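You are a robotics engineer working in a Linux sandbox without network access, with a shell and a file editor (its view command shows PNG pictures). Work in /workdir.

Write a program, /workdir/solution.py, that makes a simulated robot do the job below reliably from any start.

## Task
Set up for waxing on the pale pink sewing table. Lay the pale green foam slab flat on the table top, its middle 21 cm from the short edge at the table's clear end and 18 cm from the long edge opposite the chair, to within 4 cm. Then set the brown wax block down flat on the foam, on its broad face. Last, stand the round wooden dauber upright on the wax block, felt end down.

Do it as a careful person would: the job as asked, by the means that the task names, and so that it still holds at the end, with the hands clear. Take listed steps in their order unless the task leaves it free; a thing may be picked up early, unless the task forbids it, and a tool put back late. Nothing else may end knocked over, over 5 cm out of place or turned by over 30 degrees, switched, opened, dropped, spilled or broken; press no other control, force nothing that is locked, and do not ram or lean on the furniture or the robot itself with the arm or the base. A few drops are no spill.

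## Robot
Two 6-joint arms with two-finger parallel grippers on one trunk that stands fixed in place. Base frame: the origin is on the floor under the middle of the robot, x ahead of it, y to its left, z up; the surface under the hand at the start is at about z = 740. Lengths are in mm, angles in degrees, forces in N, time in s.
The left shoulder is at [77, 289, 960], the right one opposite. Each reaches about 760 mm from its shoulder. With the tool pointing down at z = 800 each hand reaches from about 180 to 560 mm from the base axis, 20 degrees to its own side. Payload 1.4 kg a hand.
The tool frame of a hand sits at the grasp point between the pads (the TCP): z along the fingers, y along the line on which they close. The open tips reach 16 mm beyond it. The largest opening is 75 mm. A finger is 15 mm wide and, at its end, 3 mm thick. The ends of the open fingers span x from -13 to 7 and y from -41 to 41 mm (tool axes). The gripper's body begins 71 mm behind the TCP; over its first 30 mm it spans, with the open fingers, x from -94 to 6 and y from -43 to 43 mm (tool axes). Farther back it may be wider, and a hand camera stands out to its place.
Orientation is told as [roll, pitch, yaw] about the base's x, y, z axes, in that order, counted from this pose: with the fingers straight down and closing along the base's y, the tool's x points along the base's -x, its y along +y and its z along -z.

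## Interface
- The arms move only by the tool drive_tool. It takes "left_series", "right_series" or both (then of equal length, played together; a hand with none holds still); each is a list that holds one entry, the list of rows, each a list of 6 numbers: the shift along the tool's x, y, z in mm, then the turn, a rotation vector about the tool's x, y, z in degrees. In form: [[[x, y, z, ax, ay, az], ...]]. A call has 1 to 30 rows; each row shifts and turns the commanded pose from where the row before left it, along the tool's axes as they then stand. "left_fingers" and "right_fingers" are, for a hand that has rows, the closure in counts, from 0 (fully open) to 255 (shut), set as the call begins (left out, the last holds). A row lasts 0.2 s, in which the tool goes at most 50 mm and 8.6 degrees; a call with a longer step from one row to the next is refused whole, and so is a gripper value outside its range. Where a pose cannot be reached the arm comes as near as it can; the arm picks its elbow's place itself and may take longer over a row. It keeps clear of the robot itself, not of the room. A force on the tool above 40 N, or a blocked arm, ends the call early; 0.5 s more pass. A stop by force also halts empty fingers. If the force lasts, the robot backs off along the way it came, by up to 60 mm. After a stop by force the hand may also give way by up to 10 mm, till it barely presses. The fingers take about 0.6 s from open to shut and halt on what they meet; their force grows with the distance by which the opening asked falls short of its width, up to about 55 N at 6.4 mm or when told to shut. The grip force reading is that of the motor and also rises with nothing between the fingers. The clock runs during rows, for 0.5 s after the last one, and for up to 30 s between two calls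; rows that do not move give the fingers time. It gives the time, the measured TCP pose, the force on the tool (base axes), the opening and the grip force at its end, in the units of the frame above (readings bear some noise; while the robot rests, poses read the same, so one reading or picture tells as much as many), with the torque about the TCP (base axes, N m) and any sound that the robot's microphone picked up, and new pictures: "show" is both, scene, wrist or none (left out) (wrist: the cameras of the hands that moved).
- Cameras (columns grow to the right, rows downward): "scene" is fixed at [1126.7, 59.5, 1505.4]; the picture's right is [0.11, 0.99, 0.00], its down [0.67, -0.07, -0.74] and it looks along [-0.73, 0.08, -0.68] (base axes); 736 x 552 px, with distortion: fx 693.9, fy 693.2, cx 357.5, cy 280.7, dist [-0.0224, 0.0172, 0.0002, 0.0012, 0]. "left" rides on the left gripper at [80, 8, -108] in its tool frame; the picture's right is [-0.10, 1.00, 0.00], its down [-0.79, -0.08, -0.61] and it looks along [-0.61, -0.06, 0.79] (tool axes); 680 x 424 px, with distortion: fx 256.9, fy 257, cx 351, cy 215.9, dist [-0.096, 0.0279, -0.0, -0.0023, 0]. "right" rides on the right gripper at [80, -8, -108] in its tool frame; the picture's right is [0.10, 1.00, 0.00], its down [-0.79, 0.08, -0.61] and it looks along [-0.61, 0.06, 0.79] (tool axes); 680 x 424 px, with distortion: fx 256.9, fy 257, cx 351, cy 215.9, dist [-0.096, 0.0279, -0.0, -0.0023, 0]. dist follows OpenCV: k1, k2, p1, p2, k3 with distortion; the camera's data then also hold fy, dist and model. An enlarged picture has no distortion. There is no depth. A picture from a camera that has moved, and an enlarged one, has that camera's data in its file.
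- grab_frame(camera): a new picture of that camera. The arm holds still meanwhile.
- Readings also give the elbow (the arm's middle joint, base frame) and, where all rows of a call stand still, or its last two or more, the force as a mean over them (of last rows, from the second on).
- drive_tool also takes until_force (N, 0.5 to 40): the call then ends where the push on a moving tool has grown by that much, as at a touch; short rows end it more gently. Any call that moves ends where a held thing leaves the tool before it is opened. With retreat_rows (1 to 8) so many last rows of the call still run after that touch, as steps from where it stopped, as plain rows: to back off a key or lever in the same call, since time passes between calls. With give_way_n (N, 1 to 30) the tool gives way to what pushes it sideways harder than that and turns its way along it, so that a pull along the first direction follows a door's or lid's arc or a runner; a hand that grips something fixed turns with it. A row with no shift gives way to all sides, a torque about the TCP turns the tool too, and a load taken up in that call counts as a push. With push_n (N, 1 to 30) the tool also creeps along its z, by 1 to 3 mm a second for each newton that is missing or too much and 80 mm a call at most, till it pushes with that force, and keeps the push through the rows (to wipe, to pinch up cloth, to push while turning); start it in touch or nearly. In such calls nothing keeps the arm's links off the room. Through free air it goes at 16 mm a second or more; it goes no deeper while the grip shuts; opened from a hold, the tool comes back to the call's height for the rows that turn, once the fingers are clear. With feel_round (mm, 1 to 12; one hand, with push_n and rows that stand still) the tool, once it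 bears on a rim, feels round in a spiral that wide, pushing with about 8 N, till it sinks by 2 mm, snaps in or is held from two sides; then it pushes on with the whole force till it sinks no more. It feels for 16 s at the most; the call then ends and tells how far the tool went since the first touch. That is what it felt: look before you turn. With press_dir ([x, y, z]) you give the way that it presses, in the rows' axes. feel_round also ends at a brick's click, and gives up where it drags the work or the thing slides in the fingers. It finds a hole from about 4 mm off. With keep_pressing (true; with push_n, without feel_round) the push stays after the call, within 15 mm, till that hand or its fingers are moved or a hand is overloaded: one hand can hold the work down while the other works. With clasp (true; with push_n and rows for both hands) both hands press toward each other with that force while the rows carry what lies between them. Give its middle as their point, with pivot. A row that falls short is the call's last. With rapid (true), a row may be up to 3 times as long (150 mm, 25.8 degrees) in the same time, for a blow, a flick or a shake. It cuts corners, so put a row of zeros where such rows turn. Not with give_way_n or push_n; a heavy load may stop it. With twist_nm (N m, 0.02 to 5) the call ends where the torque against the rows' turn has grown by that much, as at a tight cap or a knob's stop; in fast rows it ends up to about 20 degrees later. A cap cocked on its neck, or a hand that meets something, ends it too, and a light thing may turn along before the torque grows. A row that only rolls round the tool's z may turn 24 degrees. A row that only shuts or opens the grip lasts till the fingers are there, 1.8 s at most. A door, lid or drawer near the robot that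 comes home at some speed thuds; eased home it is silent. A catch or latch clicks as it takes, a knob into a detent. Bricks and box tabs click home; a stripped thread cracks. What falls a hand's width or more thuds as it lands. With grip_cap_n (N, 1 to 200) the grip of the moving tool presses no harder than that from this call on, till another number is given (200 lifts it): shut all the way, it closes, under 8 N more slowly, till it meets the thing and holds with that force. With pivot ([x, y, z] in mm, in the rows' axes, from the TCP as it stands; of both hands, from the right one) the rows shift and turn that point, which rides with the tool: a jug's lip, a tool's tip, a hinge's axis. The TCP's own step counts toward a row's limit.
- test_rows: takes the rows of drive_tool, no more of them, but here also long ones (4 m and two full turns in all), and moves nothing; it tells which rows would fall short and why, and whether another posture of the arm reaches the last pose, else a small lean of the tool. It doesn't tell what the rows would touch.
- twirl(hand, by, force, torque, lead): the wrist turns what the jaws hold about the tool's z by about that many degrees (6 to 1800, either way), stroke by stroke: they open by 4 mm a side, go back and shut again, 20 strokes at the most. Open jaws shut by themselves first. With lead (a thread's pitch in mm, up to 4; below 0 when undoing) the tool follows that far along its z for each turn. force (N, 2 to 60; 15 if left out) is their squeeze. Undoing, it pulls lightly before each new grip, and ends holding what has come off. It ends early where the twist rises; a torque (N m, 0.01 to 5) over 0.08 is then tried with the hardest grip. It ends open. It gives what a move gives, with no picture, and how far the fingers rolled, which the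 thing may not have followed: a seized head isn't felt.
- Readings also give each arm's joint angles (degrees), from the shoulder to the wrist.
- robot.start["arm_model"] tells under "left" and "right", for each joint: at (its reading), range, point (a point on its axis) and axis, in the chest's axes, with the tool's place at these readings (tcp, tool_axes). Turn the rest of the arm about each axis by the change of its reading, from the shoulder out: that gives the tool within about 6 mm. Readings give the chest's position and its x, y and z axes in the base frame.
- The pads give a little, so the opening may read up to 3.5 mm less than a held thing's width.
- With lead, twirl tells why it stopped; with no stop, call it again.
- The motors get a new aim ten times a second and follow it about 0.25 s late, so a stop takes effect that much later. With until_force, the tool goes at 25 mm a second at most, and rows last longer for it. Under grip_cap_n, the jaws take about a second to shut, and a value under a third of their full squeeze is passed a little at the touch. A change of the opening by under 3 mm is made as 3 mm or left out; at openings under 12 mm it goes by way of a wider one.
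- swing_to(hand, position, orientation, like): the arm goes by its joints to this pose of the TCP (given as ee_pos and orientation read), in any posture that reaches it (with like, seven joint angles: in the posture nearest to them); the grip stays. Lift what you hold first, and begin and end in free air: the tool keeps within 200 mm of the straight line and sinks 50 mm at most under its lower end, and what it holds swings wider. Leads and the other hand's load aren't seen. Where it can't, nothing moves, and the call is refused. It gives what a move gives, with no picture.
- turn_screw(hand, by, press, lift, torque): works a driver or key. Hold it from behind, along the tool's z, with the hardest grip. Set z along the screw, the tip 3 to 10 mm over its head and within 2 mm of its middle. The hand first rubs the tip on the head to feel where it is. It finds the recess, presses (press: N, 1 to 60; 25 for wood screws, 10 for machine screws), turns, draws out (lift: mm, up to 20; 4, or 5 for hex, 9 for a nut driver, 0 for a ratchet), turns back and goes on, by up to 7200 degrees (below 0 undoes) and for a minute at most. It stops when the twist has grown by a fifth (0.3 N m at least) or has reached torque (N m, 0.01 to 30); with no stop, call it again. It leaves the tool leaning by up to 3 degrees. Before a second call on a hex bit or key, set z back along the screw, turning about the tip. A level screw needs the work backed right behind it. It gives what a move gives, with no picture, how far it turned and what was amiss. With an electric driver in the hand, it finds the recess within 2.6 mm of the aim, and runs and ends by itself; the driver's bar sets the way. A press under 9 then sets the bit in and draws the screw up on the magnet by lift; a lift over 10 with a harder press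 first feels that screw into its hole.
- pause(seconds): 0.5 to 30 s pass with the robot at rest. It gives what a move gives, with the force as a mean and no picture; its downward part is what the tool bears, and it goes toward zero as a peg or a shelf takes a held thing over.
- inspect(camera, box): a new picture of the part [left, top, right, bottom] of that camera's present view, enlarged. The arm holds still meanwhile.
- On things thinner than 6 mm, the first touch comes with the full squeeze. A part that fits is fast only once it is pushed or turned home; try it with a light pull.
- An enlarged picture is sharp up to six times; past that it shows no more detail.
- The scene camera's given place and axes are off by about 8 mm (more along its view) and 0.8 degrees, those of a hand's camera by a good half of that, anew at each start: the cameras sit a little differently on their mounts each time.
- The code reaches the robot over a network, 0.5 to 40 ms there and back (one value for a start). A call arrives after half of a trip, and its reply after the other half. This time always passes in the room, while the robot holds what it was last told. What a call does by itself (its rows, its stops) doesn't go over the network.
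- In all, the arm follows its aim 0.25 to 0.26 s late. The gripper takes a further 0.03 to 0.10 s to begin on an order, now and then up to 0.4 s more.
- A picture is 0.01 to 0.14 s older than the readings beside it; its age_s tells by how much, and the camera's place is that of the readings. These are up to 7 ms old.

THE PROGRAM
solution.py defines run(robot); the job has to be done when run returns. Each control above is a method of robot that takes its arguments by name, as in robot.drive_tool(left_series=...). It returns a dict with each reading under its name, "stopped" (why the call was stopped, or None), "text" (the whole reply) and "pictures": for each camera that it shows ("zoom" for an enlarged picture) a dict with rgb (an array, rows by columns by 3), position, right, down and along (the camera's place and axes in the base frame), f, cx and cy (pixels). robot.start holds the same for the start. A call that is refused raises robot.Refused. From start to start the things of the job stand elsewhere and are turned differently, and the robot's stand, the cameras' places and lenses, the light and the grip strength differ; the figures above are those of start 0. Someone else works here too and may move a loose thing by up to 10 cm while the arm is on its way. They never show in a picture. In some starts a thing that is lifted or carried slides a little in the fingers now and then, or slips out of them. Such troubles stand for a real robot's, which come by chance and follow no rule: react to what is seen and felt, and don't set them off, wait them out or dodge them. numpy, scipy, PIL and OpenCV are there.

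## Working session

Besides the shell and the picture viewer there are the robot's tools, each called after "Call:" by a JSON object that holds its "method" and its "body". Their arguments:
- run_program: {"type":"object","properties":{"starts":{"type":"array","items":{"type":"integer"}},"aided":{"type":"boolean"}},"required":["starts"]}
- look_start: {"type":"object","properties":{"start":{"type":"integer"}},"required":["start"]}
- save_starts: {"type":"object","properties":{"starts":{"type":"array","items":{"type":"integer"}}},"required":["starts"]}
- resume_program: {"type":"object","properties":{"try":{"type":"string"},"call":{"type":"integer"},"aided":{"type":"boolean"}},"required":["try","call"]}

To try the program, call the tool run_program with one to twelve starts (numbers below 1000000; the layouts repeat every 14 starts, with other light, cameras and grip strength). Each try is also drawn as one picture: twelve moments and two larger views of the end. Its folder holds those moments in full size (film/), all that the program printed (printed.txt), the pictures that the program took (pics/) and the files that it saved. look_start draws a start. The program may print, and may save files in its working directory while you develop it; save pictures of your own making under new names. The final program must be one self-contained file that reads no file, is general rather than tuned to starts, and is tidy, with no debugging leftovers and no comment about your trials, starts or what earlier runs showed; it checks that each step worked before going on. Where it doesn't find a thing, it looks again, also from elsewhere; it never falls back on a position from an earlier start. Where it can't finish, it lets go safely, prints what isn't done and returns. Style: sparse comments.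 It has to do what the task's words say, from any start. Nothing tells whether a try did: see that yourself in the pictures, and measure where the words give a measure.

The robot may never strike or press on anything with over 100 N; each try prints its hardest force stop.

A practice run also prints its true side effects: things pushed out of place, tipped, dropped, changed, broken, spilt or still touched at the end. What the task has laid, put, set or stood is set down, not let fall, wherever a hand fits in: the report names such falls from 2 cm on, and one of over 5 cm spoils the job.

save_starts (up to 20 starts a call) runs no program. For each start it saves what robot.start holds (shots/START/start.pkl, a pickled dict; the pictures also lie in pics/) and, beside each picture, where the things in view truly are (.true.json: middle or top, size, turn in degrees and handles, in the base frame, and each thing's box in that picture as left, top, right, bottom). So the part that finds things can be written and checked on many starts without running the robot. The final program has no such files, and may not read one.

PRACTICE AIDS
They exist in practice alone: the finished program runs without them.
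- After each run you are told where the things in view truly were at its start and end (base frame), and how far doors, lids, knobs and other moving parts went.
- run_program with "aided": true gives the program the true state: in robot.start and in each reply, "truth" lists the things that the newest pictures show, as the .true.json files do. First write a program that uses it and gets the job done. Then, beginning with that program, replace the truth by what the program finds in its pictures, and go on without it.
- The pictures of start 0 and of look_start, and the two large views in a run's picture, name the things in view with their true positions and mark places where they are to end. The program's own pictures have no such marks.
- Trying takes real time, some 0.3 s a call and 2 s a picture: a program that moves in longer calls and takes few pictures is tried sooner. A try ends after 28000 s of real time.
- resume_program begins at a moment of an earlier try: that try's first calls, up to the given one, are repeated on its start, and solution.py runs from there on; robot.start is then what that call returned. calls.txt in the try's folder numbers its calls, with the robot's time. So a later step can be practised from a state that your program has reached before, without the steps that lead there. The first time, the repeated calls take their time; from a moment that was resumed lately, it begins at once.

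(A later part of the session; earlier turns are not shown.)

```bash
cd /workdir; cat > tmp/kin.py <<'E'
import pickle, numpy as np
from scipy.spatial.transform import Rotation as Ro
np.set_printoptions(precision=1,suppress=True)
d=pickle.load(open('shots/0/start.pkl','rb'))
for h in ('left','right'):
    m=d['arm_model'][h]
    P=np.array(m['point']);A=np.array(m['axis']);at=np.array(m['at'])
    def fk(q):
        R=np.eye(3);t=np.zeros(3);pts=[];ax=[]
        for i in range(7):
            pts.append(R@P[i]+t);ax.append(R@A[i])
            if np.linalg.norm(A[i])<.5: continue
            r=Ro.from_rotvec(A[i]/np.linalg.norm(A[i])*np.radians(q[i]-at[i])).as_matrix()
            t=t+R@(P[i]-r@P[i]);R=R@r
        return R@m['tcp']+t,R@np.array(m['tool_axes']).T,pts,ax
    for q in ([0,0,0,90,0,90,0],[0,90,0,2,0,90,0],[0,0,0,90,88,90,0]):
        p,R,pts,ax=fk(q);print(h,q,p,R.T.round(2).tolist());print(np.array(pts).round(0).tolist())
E
python3 tmp/kin.py
python3 - <<'E'
import pickle,cv2,numpy as np
ims=[]
for s,box in ((4,(130,0,450,180)),(12,(340,0,660,240)),(10,(280,0,600,220))):
    im=pickle.load(open(f'/workdir/shots/{s}/start.pkl','rb'))['pictures']['scene']['rgb'][:,:,::-1]
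    c=im[0:240,box[0]:box[2]]
    c=(255*(c/255.)**0.55).astype(np.uint8)
    ims.append(cv2.resize(c,None,fx=2,fy=2,interpolation=cv2.INTER_CUBIC))
cv2.imwrite('/workdir/tmp/a.png',np.hstack(ims))
E
```

```text
left [0, 0, 0, 90, 0, 90, 0] [565.4 300.  279.9] [[-0.0, -0.0, -1.0], [0.0, 1.0, -0.0], [1.0, -0.0, -0.0]]
[[60.0, 300.0, -41.0], [80.0, 300.0, 0.0], [80.0, 300.0, 0.0], [80.0, 300.0, 264.0], [325.0, 300.0, 324.0], [399.0, 300.0, 363.0], [434.0, 300.0, 324.0]]
left [0, 90, 0, 2, 0, 90, 0] [829.6 300.   -0.9] [[-0.04, -0.0, -1.0], [0.0, 1.0, -0.0], [1.0, -0.0, -0.04]]
[[60.0, 300.0, -41.0], [80.0, 300.0, 0.0], [80.0, 300.0, 0.0], [344.0, 300.0, 0.0], [591.0, 300.0, 51.0], [666.0, 300.0, 88.0], [700.0, 300.0, 48.0]]
left [0, 0, 0, 90, 88, 90, 0] [289.4 300.   82.3] [[-1.0, -0.0, -0.03], [-0.0, 1.0, 0.0], [0.03, 0.0, -1.0]]
[[60.0, 300.0, -41.0], [80.0, 300.0, 0.0], [80.0, 300.0, 0.0], [80.0, 300.0, 264.0], [325.0, 300.0, 324.0], [367.0, 300.0, 251.0], [329.0, 300.0, 215.0]]
right [0, 0, 0, 90, 0, 90, 0] [ 565.3 -300.   280.1] [[0.0, 0.0, -1.0], [-0.0, 1.0, 0.0], [1.0, 0.0, 0.0]]
[[60.0, -300.0, -41.0], [80.0, -300.0, 0.0], [80.0, -300.0, 0.0], [80.0, -300.0, 264.0], [325.0, -300.0, 324.0], [399.0, -300.0, 364.0], [434.0, -300.0, 324.0]]
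right [0, 90, 0, 2, 0, 90, 0] [ 829.6 -300.    -0.9] [[-0.03, 0.0, -1.0], [-0.0, 1.0, 0.0], [1.0, 0.0, -0.03]]
[[60.0, -300.0, -41.0], [80.0, -300.0, 0.0], [80.0, -300.0, 0.0], [344.0, -300.0, 0.0], [591.0, -300.0, 51.0], [666.0, -300.0, 88.0], [700.0, -300.0, 48.0]]
right [0, 0, 0, 90, 88, 90, 0] [ 289.4 -300.    82.3] [[-1.0, 0.0, -0.03], [0.0, 1.0, 0.0], [0.04, 0.0, -1.0]]
[[60.0, -300.0, -41.0], [80.0, -300.0, 0.0], [80.0, -300.0, 0.0], [80.0, -300.0, 264.0], [325.0, -300.0, 324.0], [367.0, -300.0, 251.0], [329.0, -300.0, 215.0]]
```

View /workdir/tmp/a.png

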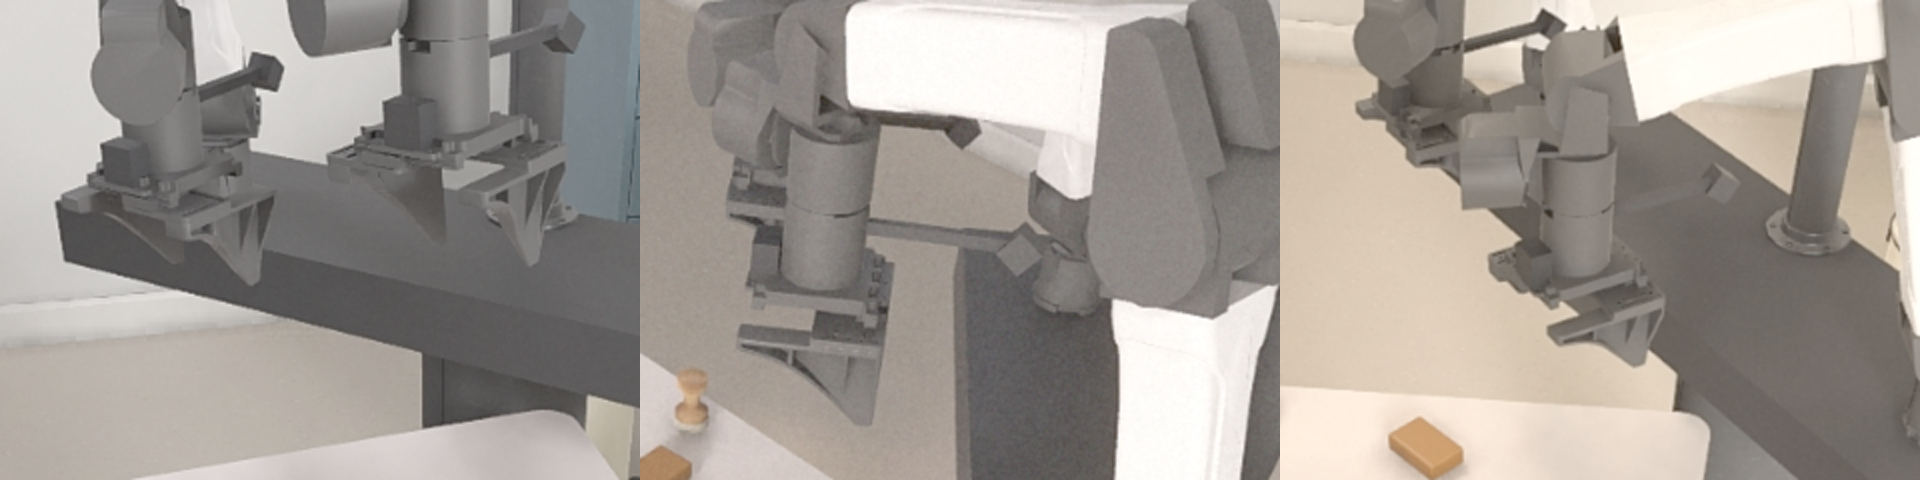

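View /workdir/runs/002_start12/pics/000_scene.png

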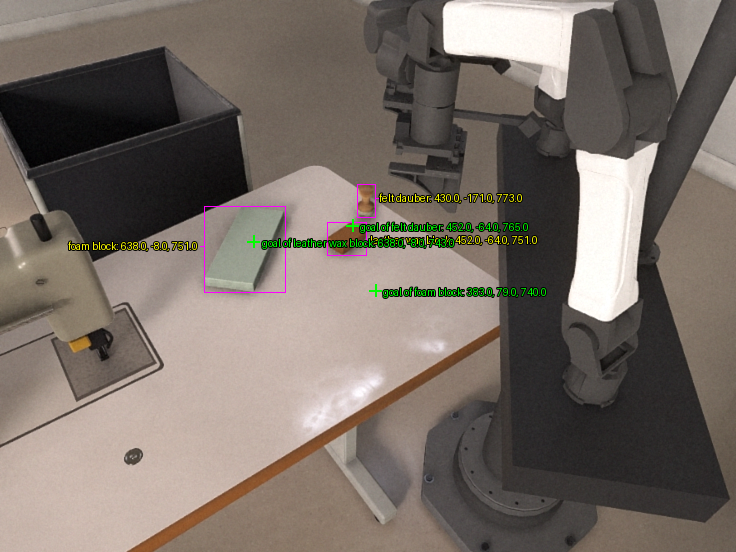

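```bash
cd /workdir; cat > tmp/geo.py <<'E'
import pickle, numpy as np, cv2, json
def load(s): return pickle.load(open(f'/workdir/shots/{s}/start.pkl','rb'))
def truth(s):
    T={}
    for c in ['left','right','scene']:
        for t in json.load(open(f'/workdir/shots/{s}/pics/000_{c}.true.json'))['things']: T[t['name']]=t
    return T
def K(p): return np.array([[p['f'],0,p['cx']],[0,p.get('fy',p['f']),p['cy']],[0,0,1.]])
def proj(p,X):
    R=np.array([p['right'],p['down'],p['along']]);Y=(np.atleast_2d(X)-p['position'])@R.T
    return cv2.projectPoints(Y.astype(float),np.zeros(3),np.zeros(3),K(p),np.array(p.get('dist',np.zeros(5)),float))[0].reshape(-1,2)
def ray(p,uv):
    n=cv2.undistortPoints(np.array(uv,float).reshape(-1,1,2),K(p),np.array(p.get('dist',np.zeros(5)),float)).reshape(-1,2)
    return np.c_[n,np.ones(len(n))]@np.array([p['right'],p['down'],p['along']])
def onz(p,uv,z):
    r=ray(p,uv);return p['position']+r*((z-p['position'][2])/r[:,2])[:,None]
def tri(obs):
    A=np.zeros((3,3));b=np.zeros(3)
    for p,uv,off in obs:
        r=ray(p,[uv])[0];r/=np.linalg.norm(r);M=np.eye(3)-np.outer(r,r);A+=M;b+=M@(p['position']-off)
    return np.linalg.solve(A,b)
E
cd tmp; python3 - <<'E'
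from geo import *
np.set_printoptions(precision=0,suppress=True)
def o(s,uv):
    t=truth(s)['second sewing table top']['top']
    return load(s)['pictures']['scene'],np.array(uv)/0.8,np.array([t[0]-523,t[1]-226,0])
print('knob top (start 0 frame)',tri([o(0,(449,350)),o(1,(1151-589,150)),o(3,(354,737-442)),o(10,(765-589,712-442)),o(12,(31,174)),o(13,(948-589,295))]))
print('foot',tri([o(1,(1091-589,274)),o(2,(1722-1178,240)),o(13,(930-589,414)),o(18,(508,1255-884))]))
print('corner far',[onz(*o(s,uv)[:2],740)-o(s,uv)[2] for s,uv in ((5,(1219-1178,795-442)),(13,(673-589,290)),(11,(1284-1178,682-442)))])
print('corner near',[onz(*o(s,uv)[:2],740)-o(s,uv)[2] for s,uv in ((5,(1421-1178,606-442)),(13,(865-589,195)),(0,(218,181)))])
# top-down rectified views
ims=[]
for s in (10,12,13,1):
    p=load(s)['pictures']['scene'];t=truth(s)['second sewing table top']['top']
    xs,ys=np.meshgrid(np.arange(1100,0,-2.),np.arange(700,-500,-2.),indexing='ij')
    uv=proj(p,np.c_[xs.ravel()+t[0]-523,ys.ravel()+t[1]-226,np.full(xs.size,740)]).reshape(*xs.shape,2).astype(np.float32)
    im=cv2.remap(p['rgb'][:,:,::-1],uv[...,0],uv[...,1],cv2.INTER_LINEAR)
    for x in range(0,1100,100): cv2.line(im,(0,(1100-x)//2),(600,(1100-x)//2),(255,0,0),1);cv2.putText(im,str(x),(0,(1100-x)//2),0,.4,(0,0,255))
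    for y in range(-400,700,100): cv2.line(im,((700-y)//2,0),((700-y)//2,550),(255,0,0),1);cv2.putText(im,str(y),((700-y)//2,545),0,.4,(0,0,255))
    ims.append(im)
cv2.imwrite('a.png',np.vstack([np.hstack(ims[:2]),np.hstack(ims[2:])]))
E
```

```text
knob top (start 0 frame) [ 811.  258. 1016.]
foot [826. 243. 728.]
corner far [array([[ 605., -329.,  740.]]), array([[ 623., -371.,  740.]]), array([[ 605., -365.,  740.]])]
corner near [array([[124.,  38., 740.]]), array([[171., -12., 740.]]), array([[139.,  14., 740.]])]
```

View /workdir/tmp/a.png

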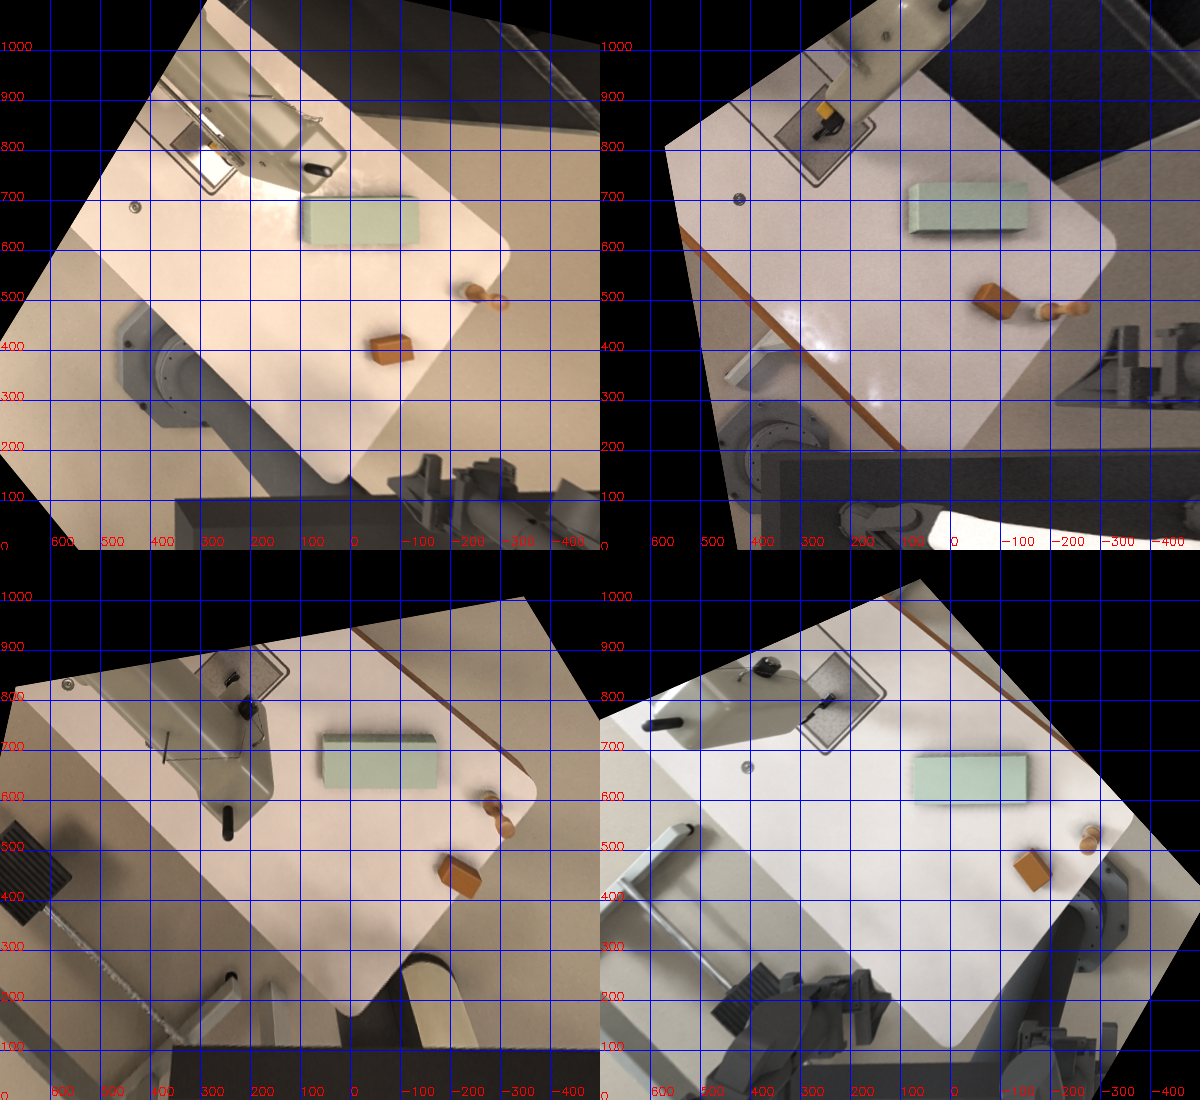

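```bash
cd /workdir; mkdir -p dev; cat > dev/base.py <<'E'
import numpy as np, cv2, pickle, os
from scipy.spatial.transform import Rotation as Ro
from scipy.optimize import least_squares
np.set_printoptions(precision=1,suppress=True,linewidth=200)
DOWN=np.diag([-1.,1.,-1.])
def rot(v): return Ro.from_rotvec(np.radians(v)).as_matrix()
def rotvec(R): return np.degrees(Ro.from_matrix(R).as_rotvec())
def ori(rpy): return Ro.from_euler('xyz',rpy,degrees=True).as_matrix()@DOWN
def rpy(R): return Ro.from_matrix(R@DOWN).as_euler('xyz',degrees=True)
def pose(r,h): return np.array(r[h+'_ee_pos'],float),ori(r[h+'_orientation'])
def rows(p0,R0,p1,R1,n):
    w=rotvec(R0.T@R1)/n;out=[];R=R0
    for i in range(n):
        out.append([float(v) for v in np.r_[R.T@(p1-p0)/n,w]]);R=R@rot(w)
    return out
def nrows(p0,R0,p1,R1,mm=30,deg=7): return max(1,int(np.ceil(max(np.linalg.norm(p1-p0)/mm,np.linalg.norm(rotvec(R0.T@R1))/deg))))
class Kin:
    def __init__(s,start,h):
        m=start['arm_model'][h];s.P=np.array(m['point'])+start['chest position'];s.A=np.array(m['axis']);s.at=np.array(m['at'])
        s.tcp=np.array(m['tcp'])+start['chest position'];s.R=np.array(m['tool_axes']).T;s.rng=np.array(m['range']);s.J=[0,1,3,4,5,6]
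    def fk(s,q):
        R=np.eye(3);t=np.zeros(3)
        for i in s.J:
            r=rot(s.A[i]/np.linalg.norm(s.A[i])*(q[i]-s.at[i]));t=t+R@(s.P[i]-r@s.P[i]);R=R@r
        return R@s.tcp+t,R@s.R
    def ik(s,p,R,q0=None):
        q=(s.at if q0 is None else np.array(q0,float)).copy()
        def f(x):
            q[s.J]=x;a,B=s.fk(q);return np.r_[a-p,3*rotvec(B.T@R)]
        r=least_squares(f,np.clip(q[s.J],s.rng[s.J,0]+.1,s.rng[s.J,1]-.1),bounds=s.rng[s.J].T);q[s.J]=r.x
        return q,np.linalg.norm(r.fun)
class Rig:
    def __init__(s,robot):
        s.rb=robot;s.r=robot.start;s.cmd={h:pose(s.r,h) for h in('left','right')}
    def show(s,h,tag=''):
        r=s.r;p,R=pose(r,h);cp,cR=s.cmd[h]
        print(tag,h[0],'t%.1f'%r['time'],'p',p,'dp',p-cp,'dR',rotvec(R@cR.T),'F',r[h+'_contact_force'],'gap',r[h+'_finger_gap'],r[h+'_grip_force'],r['stopped'] or '')
    def go(s,tag='',mm=30,deg=7,still=0,kw={},**T):
        n=max(nrows(*s.cmd[h],np.array(t[0],float),t[1],mm,deg) for h,t in T.items())
        a={}
        for h,t in T.items():
            a[h+'_series']=[rows(*s.cmd[h],np.array(t[0],float),t[1],n)+[[0.]*6]*still]
            if len(t)>2:a[h+'_fingers']=t[2]
            s.cmd[h]=(np.array(t[0],float),t[1])
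        s.r=s.rb.drive_tool(**a,**kw)
        for h in T:s.show(h,tag)
        return s.r
def things(r): return {t['name'].split()[0]:t for t in r['truth']} if isinstance(r['truth'],list) else r['truth']
E
cat > dev/e1.py <<'E'
def run(robot):
    print(os.getcwd(), os.path.exists('/workdir/dev/base.py'))
    print(robot.start['truth'])
    g=Rig(robot);h='right';p,R=g.cmd[h]
    g.go('zero',right=(p,R));g.go('zero',right=(p,R))
    r=g.go('x+',right=(p+[100,0,0],R));print(r['text']);print(r.keys())
    g.go('zero',right=(p+[100,0,0],R),still=3)
    g.go('zero',right=(p+[100,0,0],R),still=3)
    for i in range(4): g.go('x+2',right=(p+[102+2*i,0,0],R))
    g.go('back',right=(p,R))
    g.go('down',right=([420,-60,800],R),kw=dict(show='both'))
    g.go('shut',right=([420,-60,800],R,255),still=3,kw=dict(show='both'))
    r=g.go('touch',right=([420,-60,735],R),mm=5,kw=dict(until_force=5,show='both'));print(r['text'])
    g.go('zero',right=g.cmd[h],still=3)
    g.cmd[h]=pose(g.r,h)
    g.go('up',right=(g.cmd[h][0]+[0,0,50],g.cmd[h][1]))
    r=g.go('touch',right=(g.cmd[h][0]-[0,0,70],g.cmd[h][1]),mm=5,kw=dict(until_force=10,show='both'));print(r['text'])
    g.cmd[h]=pose(g.r,h)
    g.go('up',right=(g.cmd[h][0]+[0,0,50],g.cmd[h][1]))
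    print(robot.test_rows(right_series=[[[-300,0,0,0,0,0]]])['text'])
E
cat dev/base.py dev/e1.py > solution.py
```

```text
(no output)
```

Call:
{"method": "run_program", "body": {"starts": [2], "aided": true}}

```text
start 2: the program ran to its end; ended at 21 s after 18 calls; force stops 0; side effects: none; picture: runs/003_start2/film.png
truly, at the start (base frame, mm): foam block middle [673.0, -43.0, 751.0]; second sewing table top top [523.0, 226.0, 740.0], turned -135.0 degrees; leather wax block middle [463.0, -194.0, 751.0], turned 91.0 degrees; felt dauber middle [598.0, -264.0, 773.0], turned -159.0 degrees
truly, at the end (base frame, mm): foam block middle [673.0, -43.0, 751.0]; second sewing table top top [523.0, 226.0, 740.0], turned -135.0 degrees; leather wax block middle [463.0, -194.0, 751.0], turned 91.0 degrees; felt dauber middle [598.0, -264.0, 773.0], turned -159.0 degrees
.7 -1.3 66.3] dR [ 0.2  0.1 -0.1] F [0.1, 0.0, -0.9] gap 0.0 39.7 stopped in row 3 (right hand): the force on the tool changed by as much as was asked; the commanded pose now lies on the row's line, as far along as the tool got
time: 14.7
left_ee_pos: [271.2, 19.2, 920.0]
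left_orientation: [-0.7, 0.0, -0.2]
left_contact_force: [0.4, -0.9, -0.3]
left_wrist_torque: [0.01, 0.0, 0.0]
left_finger_gap: 75.0
left_grip_force: 0.1
left_joint angles: [47.5, 24.2, 0.0, 88.7, 66.5, 89.5, 47.3]
left_elbow: [147.0, 205.1, 1201.0]
right_ee_pos: [420.7, -61.3, 801.3]
right_orientation: [0.0, -0.4, 0.0]
right_contact_force: [0.1, 0.0, -0.9]
right_wrist_torque: [0.01, 0.01, -0.04]
right_finger_gap: 0.0
right_grip_force: 39.7
right_joint angles: [30.6, 52.3, 0.0, 69.8, 57.6, 90.2, 30.6]
right_elbow: [256.9, -183.0, 1121.0]
right joints allow a turn about the tool's z of: [80.0, -20.0]
chest position: [-0.0, -0.0, 959.8]
chest axes: [[1.0, 0.0, 0.0], [0.0, 1.0, 0.0], [0.0, 0.0, 1.0]]
stopped in row 3 (right hand): the force on the tool changed by as much as was asked; the commanded pose now lies on the row's line, as far along as the tool got
zero r t16.0 p [420.5 -61.  801.2] dp [ 0.5 -1.  66.2] dR [ 0.2  0.1 -0.1] F [1.4, 0.7, -0.1] gap 0.0 40.0 
up r t16.9 p [419.1 -62.  845.6] dp [-1.4 -1.  -5.6] dR [-0.3  0.6 -0. ] F [0.0, -0.4, -1.5] gap 0.0 39.4 
touch r t20.3 p [424.5 -59.4 789.2] dp [4.  1.6 8. ] dR [ 0.4 -0.6 -0.1] F [0.0, -0.6, 2.3] gap 0.0 39.6 
time: 20.3
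left_ee_pos: [271.2, 19.2, 920.0]
left_orientation: [-0.7, 0.0, -0.2]
left_contact_force: [0.5, -0.2, -0.6]
left_wrist_torque: [-0.03, -0.03, -0.03]
left_finger_gap: 75.0
left_grip_force: 0.1
left_joint angles: [47.5, 24.2, 0.0, 88.7, 66.5, 89.5, 47.3]
left_elbow: [147.0, 205.1, 1201.0]
right_ee_pos: [424.5, -59.4, 789.2]
right_orientation: [0.4, -1.0, -0.1]
right_contact_force: [0.0, -0.6, 2.3]
right_wrist_torque: [-0.02, 0.05, -0.01]
right_finger_gap: 0.0
right_grip_force: 39.6
right_joint angles: [30.6, 53.7, 0.0, 70.1, 55.2, 90.2, 30.7]
right_elbow: [260.0, -182.0, 1116.0]
right joints allow a turn about the tool's z of: [80.0, -20.0]
chest position: [-0.0, -0.0, 959.8]
chest axes: [[1.0, 0.0, 0.0], [0.0, 1.0, 0.0], [0.0, 0.0, 1.0]]
up r t21.2 p [417.8 -62.3 825.2] dp [ -6.7  -2.9 -14. ] dR [-0.9  1.6  0.2] F [4.3, 2.4, -2.1] gap 0.0 40.0 
right hand would fall short: row 1 (row 1: joint 4 at its end (1 is at the shoulder); short by 237.0 mm and 0.0 degrees; no clear posture reaches the last pose from here)
```

```bash
cd /workdir; ls runs/003_start2 runs/003_start2/*/; grep -v '^left_\|^right_\|^chest' runs/003_start2/printed.txt | head -30 | cut -c1-900; cat runs/003_start2/calls.txt | cut -c1-200 | head -5
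```

```text
runs/003_start2:
calls.txt
film
film.png
pics
printed.txt
solution.py

runs/003_start2/film/:
00_0s.png
01_5s.png
02_5s.png
03_12s.png
04_12s.png
05_14s.png
06_14s.png
07_15s.png
08_15s.png
09_20s.png
10_20s.png
11_21s.png

runs/003_start2/pics/:
000_left.json
000_left.png
000_right.json
000_right.png
000_scene.json
000_scene.png
012_right.json
012_right.png
012_scene.json
012_scene.png
013_right.json
013_right.png
013_scene.json
013_scene.png
014_right.json
014_right.png
014_scene.json
014_scene.png
017_right.json
017_right.png
017_scene.json
017_scene.png
/workdir/runs/003_start2 True
[{'name': 'foam block', 'centre': [673.0, -43.0, 751.0], 'corners': [[719.0, -152.0, 751.0], [719.0, 66.0, 750.0], [628.0, 66.0, 750.0], [628.0, -152.0, 751.0]], 'top_z': 761.0}, {'name': 'second sewing table top', 'top': [523.0, 226.0, 740.0], 'size': [500.0, 180.0], 'yaw': -135.0}, {'name': 'leather wax block', 'centre': [463.0, -194.0, 751.0], 'size': [70.0, 45.0, 22.0], 'yaw': 91.0, 'tilt': 0, 'foot_top_z': [740.0, 762.0]}, {'name': 'felt dauber', 'centre': [598.0, -264.0, 773.0], 'size': [38.0, 38.0, 66.0], 'yaw': -159.0, 'tilt': 0, 'foot_top_z': [740.0, 806.0]}]
zero r t0.8 p [ 316.  -238.9  938.7] dp [ 0.1 -0.1  0. ] dR [ 0.  -0.  -0.1] F [0.6, -1.0, -0.2] gap 75.0 0.1 
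zero r t1.5 p [ 316.  -238.9  938.7] dp [ 0.1 -0.1  0. ] dR [ 0.  -0.  -0.1] F [0.2, -0.2, 0.7] gap 75.0 0.0 
x+ r t2.8 p [ 414.8 -237.   939.8] dp [-1.1  1.8  1.1] dR [ 0.1 -0.5 -0.2] F [-10.4, -0.5, -2.5] gap 75.0 0.0 
time: 2.8
right joints allow a turn about the tool's z of: [110.0, -130.0]
dict_keys(['stopped', 'text', 'time', 'left_ee_pos', 'left_orientation', 'left_contact_force', 'left_wrist_torque', 'left_finger_gap', 'left_grip_force', 'left_joint angles', 'left_elbow', 'right_ee_pos', 'right_orientation', 'right_contact_force', 'right_wrist_torque', 'right_finger_gap', 'right_grip_force', 'right_joint angles', 'right_elbow', "right joints allow a turn about the tool's z of", 'chest position', 'chest axes', 'truth', 'pictures'])
zero r t4.1 p [ 415.1 -237.2  939.8] dp [-0.8  1.6  1.1] dR [ 0.1 -0.6 -0.2] F [-5.6, -0.8, -2.2] gap 75.0 0.0 
zero r t5.4 p [ 415.2 -237.2  939.8] dp [-0.7  1.6  1.1] dR [ 0.1 -0.6 -0.2] F [-5.3, 0.7, -0.8] gap 75.0 0.1 
x+2 r t6.1 p [ 418.1 -236.8  940.2] dp [0.2 2.  1.5] dR [-0.  -0.4 -0.2] F [-8.5, -1.6, -2.8] gap 75.0 0.2 
x+2 r t6.8 p [ 419.  -238.1  941. ] dp [-0.9  0.7  2.3] dR [-0.  -0.4 -0.2] F [-5.4, -0.2, -1.7] gap 75.0 0.0 
x+2 r t7.5 p [ 420.6 -237.9  941.9] dp [-1.3  0.9  3.2] dR [-0.  -0.4 -0.2] F [-7.9, -0.2, -2.4] gap 75.0 0.1 
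x+2 r t8.2 p [ 422.7 -237.4  941.6] dp [-1.2  1.4  2.9] dR [-0.  -0.4 -0.2] F [-7.1, 0.7, -2.7] gap 75.0 0.0 
back r t9.6 p [ 316.5 -240.2  938.7] dp [ 0.6 -1.4  0. ] dR [-0.1  0.7  0.1] F [1.3, -1.8, -0.4] gap 75.0 0.0 
down r t11.9 p [421.  -60.4 803.9] dp [ 1.  -0.4  3.9] dR [ 0.8 -0.3  0.2] F [-8.5, -5.8, 0.5] gap 75.0 0.1 
shut r t13.6 p [422.3 -59.9 803.3] dp [2.3 0.1 3.3] dR [ 0.5 -0.3 -0.1] F [-0.1, -0.3, 1.0] gap 0.0 39.5 
touch r t14.7 p [420.7 -61.3 801.3] dp [ 0.7 -1.3 66.3] dR [ 0.2  0.1 -0.1] F [0.1, 0.0, -0.9] gap 0.0 39.7 stopped in row 3 (right hand): the force on the tool changed by as much as was asked; the commanded pose now lies on the row's line, as far along as the tool got
time: 14.7
right joints allow a turn about the tool's z of: [80.0, -20.0]
stopped in row 3 (right hand): the force on the tool changed by as much as was asked; the commanded pose now lies on the row's line, as far along as the tool got
zero r t16.0 p [420.5 -61.  801.2] dp [ 0.5 -1.  66.2] dR [ 0.2  0.1 -0.1] F [1.4, 0.7, -0.1] gap 0.0 40.0 
up r t16.9 p [419.1 -62.  845.6] dp [-1.4 -1.  -5.6] dR [-0.3  0.6 -0. ] F [0.0, -0.4, -1.5] gap 0.0 39.4 
touch r t20.3 p [424.5 -59.4 789.2] dp [4.  1.6 8. ] dR [ 0.4 -0.6 -0.1] F [0.0, -0.6, 2.3] gap 0.0 39.6 
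time: 20.3
right joints allow a turn about the tool's z of: [80.0, -20.0]
up r t21.2 p [417.8 -62.3 825.2] dp [ -6.7  -2.9 -14. ] dR [-0.9  1.6  0.2] F [4.3, 2.4, -2.1] gap 0.0 40.0 
right hand would fall short: row 1 (row 1: joint 4 at its end (1 is at the shoulder); short by 237.0 mm and 0.0 degrees; no clear posture reaches the last pose from here)
1 0.8 s drive_tool
2 1.5 s drive_tool
3 2.8 s drive_tool
4 4.1 s drive_tool
5 5.4 s drive_tool
```

```bash
cd /workdir; cat >> dev/base.py <<'E'
def Rz(a): return rot([0,0,a])
def lean(az,tilt,yaw): return rot(np.array([np.sin(np.radians(az)),-np.cos(np.radians(az)),0])*tilt)@Rz(yaw)@DOWN
def unit(v): v=np.array(v,float);return v/np.linalg.norm(v)
def settle(g,h,p,R,n=2,**k):
    for i in range(n):
        q,Q=pose(g.r,h);cp,cR=g.cmd[h]
        g.go('settle',**{h:(cp+(p-q)*.8,rot(.8*rotvec(R@Q.T))@cR)},**k)
    print('   err',pose(g.r,h)[0]-p)
def foam(g):
    for t in g.r['truth']:
        if 'corners' in t: print('   foam',t['centre'],t['corners'],t['top_z']);return t
def zoom(g,X,w=90,cam='scene'):
    p=g.rb.start['pictures'][cam];d=np.array(X)-p['position'];z=d@p['along']
    u=p['cx']+p['f']*(d@p['right'])/z;v=p['cy']+p['f']*(d@p['down'])/z
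    u=np.clip(u,w,736-w);v=np.clip(v,.75*w,552-.75*w)
    return g.rb.inspect(camera=cam,box=[int(u-w),int(v-.75*w),int(u+w),int(v+.75*w)])
E
cat > dev/e2.py <<'E'
def run(robot):
    g=Rig(robot);h='left';k=Kin(robot.start,h)
    c=np.array(foam(g)['corners'][2])
    p=c+[18,-18,0];p[2]=760
    R=lean(-30,38,-45)
    print(k.ik(p,R),k.ik(p+[0,0,60],R))
    g.go('over',left=(p+[-30,15,80],R),kw=dict(show='both'))
    g.go('down',left=(p+[0,0,5],R),mm=15)
    settle(g,h,p,R,kw=dict(show='wrist'));zoom(g,c)
    cp,cR=g.cmd[h]
    for f in (90,130,170,210,255):
        g.go('shut',left=(cp,cR,f),still=3,kw=dict(show='wrist'));foam(g)
    zoom(g,c)
    g.go('lift',left=(cp+[0,0,30],cR),mm=8,kw=dict(show='both'));foam(g)
    g.go('lift',left=(cp+[-30,10,80],cR),mm=8,kw=dict(show='both'));foam(g);zoom(g,c,150)
E
cat dev/base.py dev/e2.py > solution.py
cat > tmp/mont.py <<'E'
import sys,cv2,numpy as np,glob
def mont(files,out,cols=3,w=600):
    ims=[]
    for f in files:
        im=cv2.imread(f);s=w/im.shape[1];im=cv2.resize(im,None,fx=s,fy=s,interpolation=cv2.INTER_AREA)
        cv2.putText(im,f.split('/')[-1][:-4],(4,18),0,.6,(0,0,255),2);ims.append(im)
    rows=[]
    for i in range(0,len(ims),cols):
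        r=ims[i:i+cols];H=max(x.shape[0] for x in r)
        row=np.zeros((H,w*cols,3),np.uint8)
        for j,x in enumerate(r): row[:x.shape[0],j*w:j*w+x.shape[1]]=x[:,:w]
        rows.append(row)
    cv2.imwrite(out,np.vstack(rows))
if __name__=='__main__':
    mont(sys.argv[3:],'/workdir/tmp/a.png',int(sys.argv[1]),int(sys.argv[2]))
E
```

```text
(no output)
```

Call:
{"method": "run_program", "body": {"starts": [2], "aided": true}}

```text
start 2: the program ran to its end; ended at 22 s after 14 calls; force stops 0; side effects: foam block is still touched; picture: runs/004_start2/film.png
truly, at the start (base frame, mm): foam block middle [673.0, -43.0, 751.0]; second sewing table top top [523.0, 226.0, 740.0], turned -135.0 degrees; leather wax block middle [463.0, -194.0, 751.0], turned 91.0 degrees; felt dauber middle [598.0, -264.0, 773.0], turned -159.0 degrees
truly, at the end (base frame, mm): foam block middle [623.0, -32.0, 786.0]; second sewing table top top [523.0, 226.0, 740.0], turned -135.0 degrees; leather wax block middle [463.0, -194.0, 751.0], turned 91.0 degrees; felt dauber middle [598.0, -264.0, 773.0], turned -159.0 degrees
 0. ,  39.8,  26.9,  86.1, -20.1]), np.float64(1.4827221375953392e-12)) (array([ 23.6,  71.7,   0. ,  33.8,  36.8,  86.1, -20.1]), np.float64(3.4605488678059623e-13))
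over l t3.1 p [617.7  63.4 846.1] dp [1.7 0.4 6.1] dR [-0.1 -0.6  0.4] F [-13.0, 6.2, -0.5] gap 75.0 0.0 
down l t4.8 p [652.8  48.1 779.8] dp [ 6.8  0.1 14.8] dR [-0.6 -1.6  0.2] F [-14.6, 6.6, 3.5] gap 75.0 0.2 
settle l t5.5 p [649.5  46.1 770.2] dp [ 8.9 -1.8 21. ] dR [-1.1 -2.3  0.2] F [-10.2, 5.2, 4.3] gap 74.9 0.0 
settle l t6.3 p [649.6  46.2 769.8] dp [11.8 -3.2 28.8] dR [-1.6 -3.   0.2] F [-4.8, 2.2, 6.3] gap 75.0 0.1 
   err [ 3.6 -1.8  9.8]
shut l t8.5 p [649.5  42.8 768.5] dp [11.7 -6.6 27.5] dR [-2.1 -3.  -0.2] F [5.8, -3.4, 5.1] gap 47.1 1.6 
   foam [676.0, -49.0, 753.0] [[710.0, -162.0, 753.0], [732.0, 57.0, 753.0], [642.0, 64.0, 751.0], [620.0, -152.0, 751.0]] 772.0
shut l t10.2 p [649.2  42.1 768.6] dp [11.4 -7.3 27.6] dR [-2.1 -3.  -0.2] F [-4.1, 0.3, 5.1] gap 35.1 2.9 
   foam [675.0, -49.0, 752.0] [[705.0, -163.0, 751.0], [731.0, 57.0, 750.0], [643.0, 64.0, 744.0], [615.0, -150.0, 751.0]] 769.0
shut l t11.5 p [652.9  39.2 774.9] dp [ 15.1 -10.2  33.9] dR [-2.9 -4.  -0.6] F [-1.6, 0.6, 0.9] gap 24.2 4.3 stopped in row 2 (left hand): the held thing left the tool; the commanded pose is now the measured one
   foam [673.0, -51.0, 752.0] [[695.0, -167.0, 751.0], [733.0, 53.0, 755.0], [646.0, 61.0, 748.0], [607.0, -148.0, 751.0]] 773.0
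shut l t12.8 p [654.5  38.1 779.7] dp [ 16.7 -11.3  38.7] dR [-3.2 -4.4 -0.4] F [2.4, -1.1, -0.2] gap 12.9 10.4 stopped in row 2 (left hand): the held thing left the tool; the commanded pose is now the measured one
   foam [672.0, -52.0, 753.0] [[693.0, -168.0, 751.0], [733.0, 51.0, 762.0], [647.0, 59.0, 751.0], [605.0, -148.0, 751.0]] 780.0
shut l t18.9 p [655.7  38.4 781.4] dp [ 17.9 -11.   40.4] dR [-3.1 -4.7 -0.4] F [-3.0, 1.6, -1.0] gap 7.2 19.1 
   foam [672.0, -53.0, 753.0] [[691.0, -169.0, 751.0], [733.0, 48.0, 767.0], [650.0, 59.0, 751.0], [602.0, -147.0, 751.0]] 784.0
lift l t20.3 p [650.2  42.4 795.3] dp [12.4 -7.  24.3] dR [-2.5 -3.4 -0.2] F [9.7, -4.5, -3.0] gap 7.2 19.0 
   foam [663.0, -50.0, 757.0] [[681.0, -166.0, 751.0], [727.0, 50.0, 775.0], [643.0, 63.0, 764.0], [593.0, -143.0, 752.0]] 792.0
lift l t22.4 p [616.   55.6 844.5] dp [ 8.2 -3.8 23.5] dR [-2.3 -3.  -0.3] F [7.6, -1.9, -2.0] gap 7.0 18.7 
   foam [623.0, -32.0, 786.0] [[632.0, -145.0, 758.0], [695.0, 58.0, 821.0], [611.0, 77.0, 815.0], [547.0, -118.0, 767.0]] 837.0
```

```bash
cd /workdir; ls runs/004_start2/pics/*.png | tr '\n' ' '; P=runs/004_start2/pics; python3 tmp/mont.py 3 600 $(ls $P/*.png | grep -v 000_ | awk 'NR==1||NR==4||NR==5||NR==6||NR==10||NR==11||NR==14||NR==15||NR==16')
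```

```text
runs/004_start2/pics/000_left.png runs/004_start2/pics/000_right.png runs/004_start2/pics/000_scene.png runs/004_start2/pics/001_left.png runs/004_start2/pics/001_scene.png runs/004_start2/pics/003_left.png runs/004_start2/pics/004_left.png runs/004_start2/pics/005_zoom.png runs/004_start2/pics/006_left.png runs/004_start2/pics/008_left.png runs/004_start2/pics/009_left.png runs/004_start2/pics/010_left.png runs/004_start2/pics/011_left.png runs/004_start2/pics/013_zoom.png runs/004_start2/pics/014_left.png runs/004_start2/pics/014_scene.png runs/004_start2/pics/015_left.png runs/004_start2/pics/015_scene.png runs/004_start2/pics/016_zoom.png 
```

View /workdir/tmp/a.png

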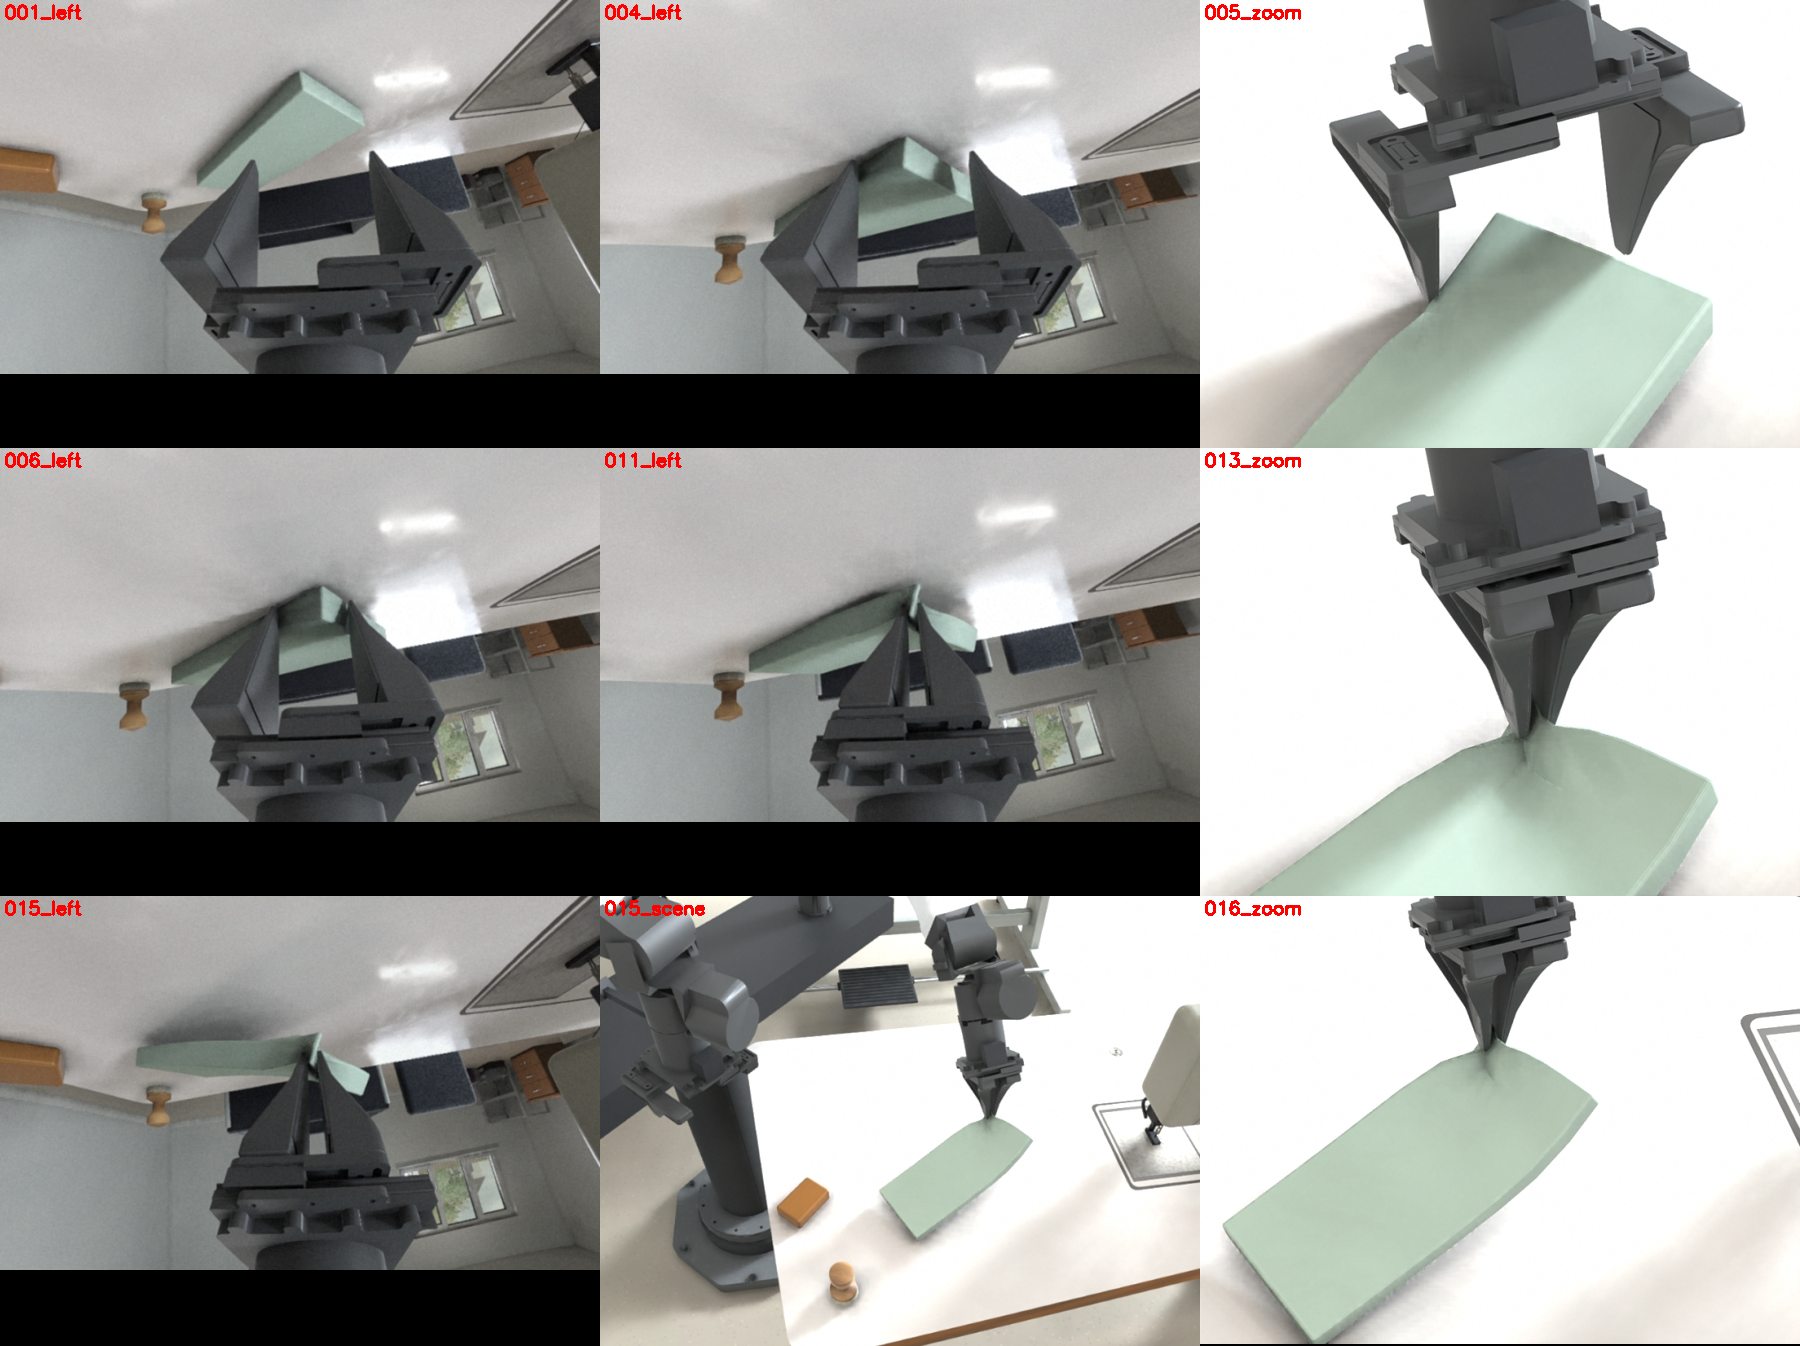

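```bash
cd /workdir; cat > dev/e3.py <<'E'
def run(robot):
    g=Rig(robot);log=[dict(r=robot.start,cmd=dict(g.cmd),hand=None)]
    g.show=lambda *a:None
    rng=np.random.default_rng(int(robot.start['left_ee_pos'][0]*10))
    T={t['name']:t for t in robot.start['truth']}
    park={'left':([300,380,960],lean(0,0,0)),'right':([300,-380,960],lean(0,0,0))}
    for h,o,sg in (('right','left',-1),('left','right',1)):
        k=Kin(robot.start,h);g.go(**{o:park[o]});n=0
        while n<11:
            p=np.array([rng.uniform(280,620),rng.uniform(-230,150) if sg<0 else rng.uniform(-100,220),rng.uniform(860,960)])
            az=np.degrees(np.arctan2(p[1]-300*sg,p[0]-60));R=lean(az,rng.uniform(-20,35),az+rng.uniform(-70,70))
            q,e=k.ik(p,R)
            if e>.1 or q[3]<28 or abs(q[4])>83: continue
            cam=p+R@[80,0,-108];seen=0
            for nm in ('foam block','leather wax block','felt dauber'):
                if nm not in T: continue
                d=R.T@(T[nm]['centre']-cam);z=d@[-.61,0,.79];v=d@[-.79,0,-.61]/z;u=d[1]/z
                seen+= z>0 and abs(u)<1.1 and -.7<v<-.15
            if seen<2 or cam[2]<900: continue
            r=g.go(still=1,kw=dict(show='wrist' if n%4 else 'both'),**{h:(p,R)});n+=1
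            log.append(dict(r=r,cmd=dict(g.cmd),hand=h))
            if r['stopped']: print(r['stopped']);g.cmd[h]=pose(r,h)
            if n in(3,7):
                for j in range(4):
                    p=p+rng.normal(0,4,3);r=g.go(**{h:(p,R)});log.append(dict(r=r,cmd=dict(g.cmd),hand=h))
    for nm in ('leather wax block','felt dauber'):
        r=zoom(g,T[nm]['centre'],48);log.append(dict(r=r,cmd=dict(g.cmd),hand=None))
    pickle.dump(log,open('log.pkl','wb'))
E
cat dev/base.py dev/e3.py > solution.py
```

```text
(no output)
```

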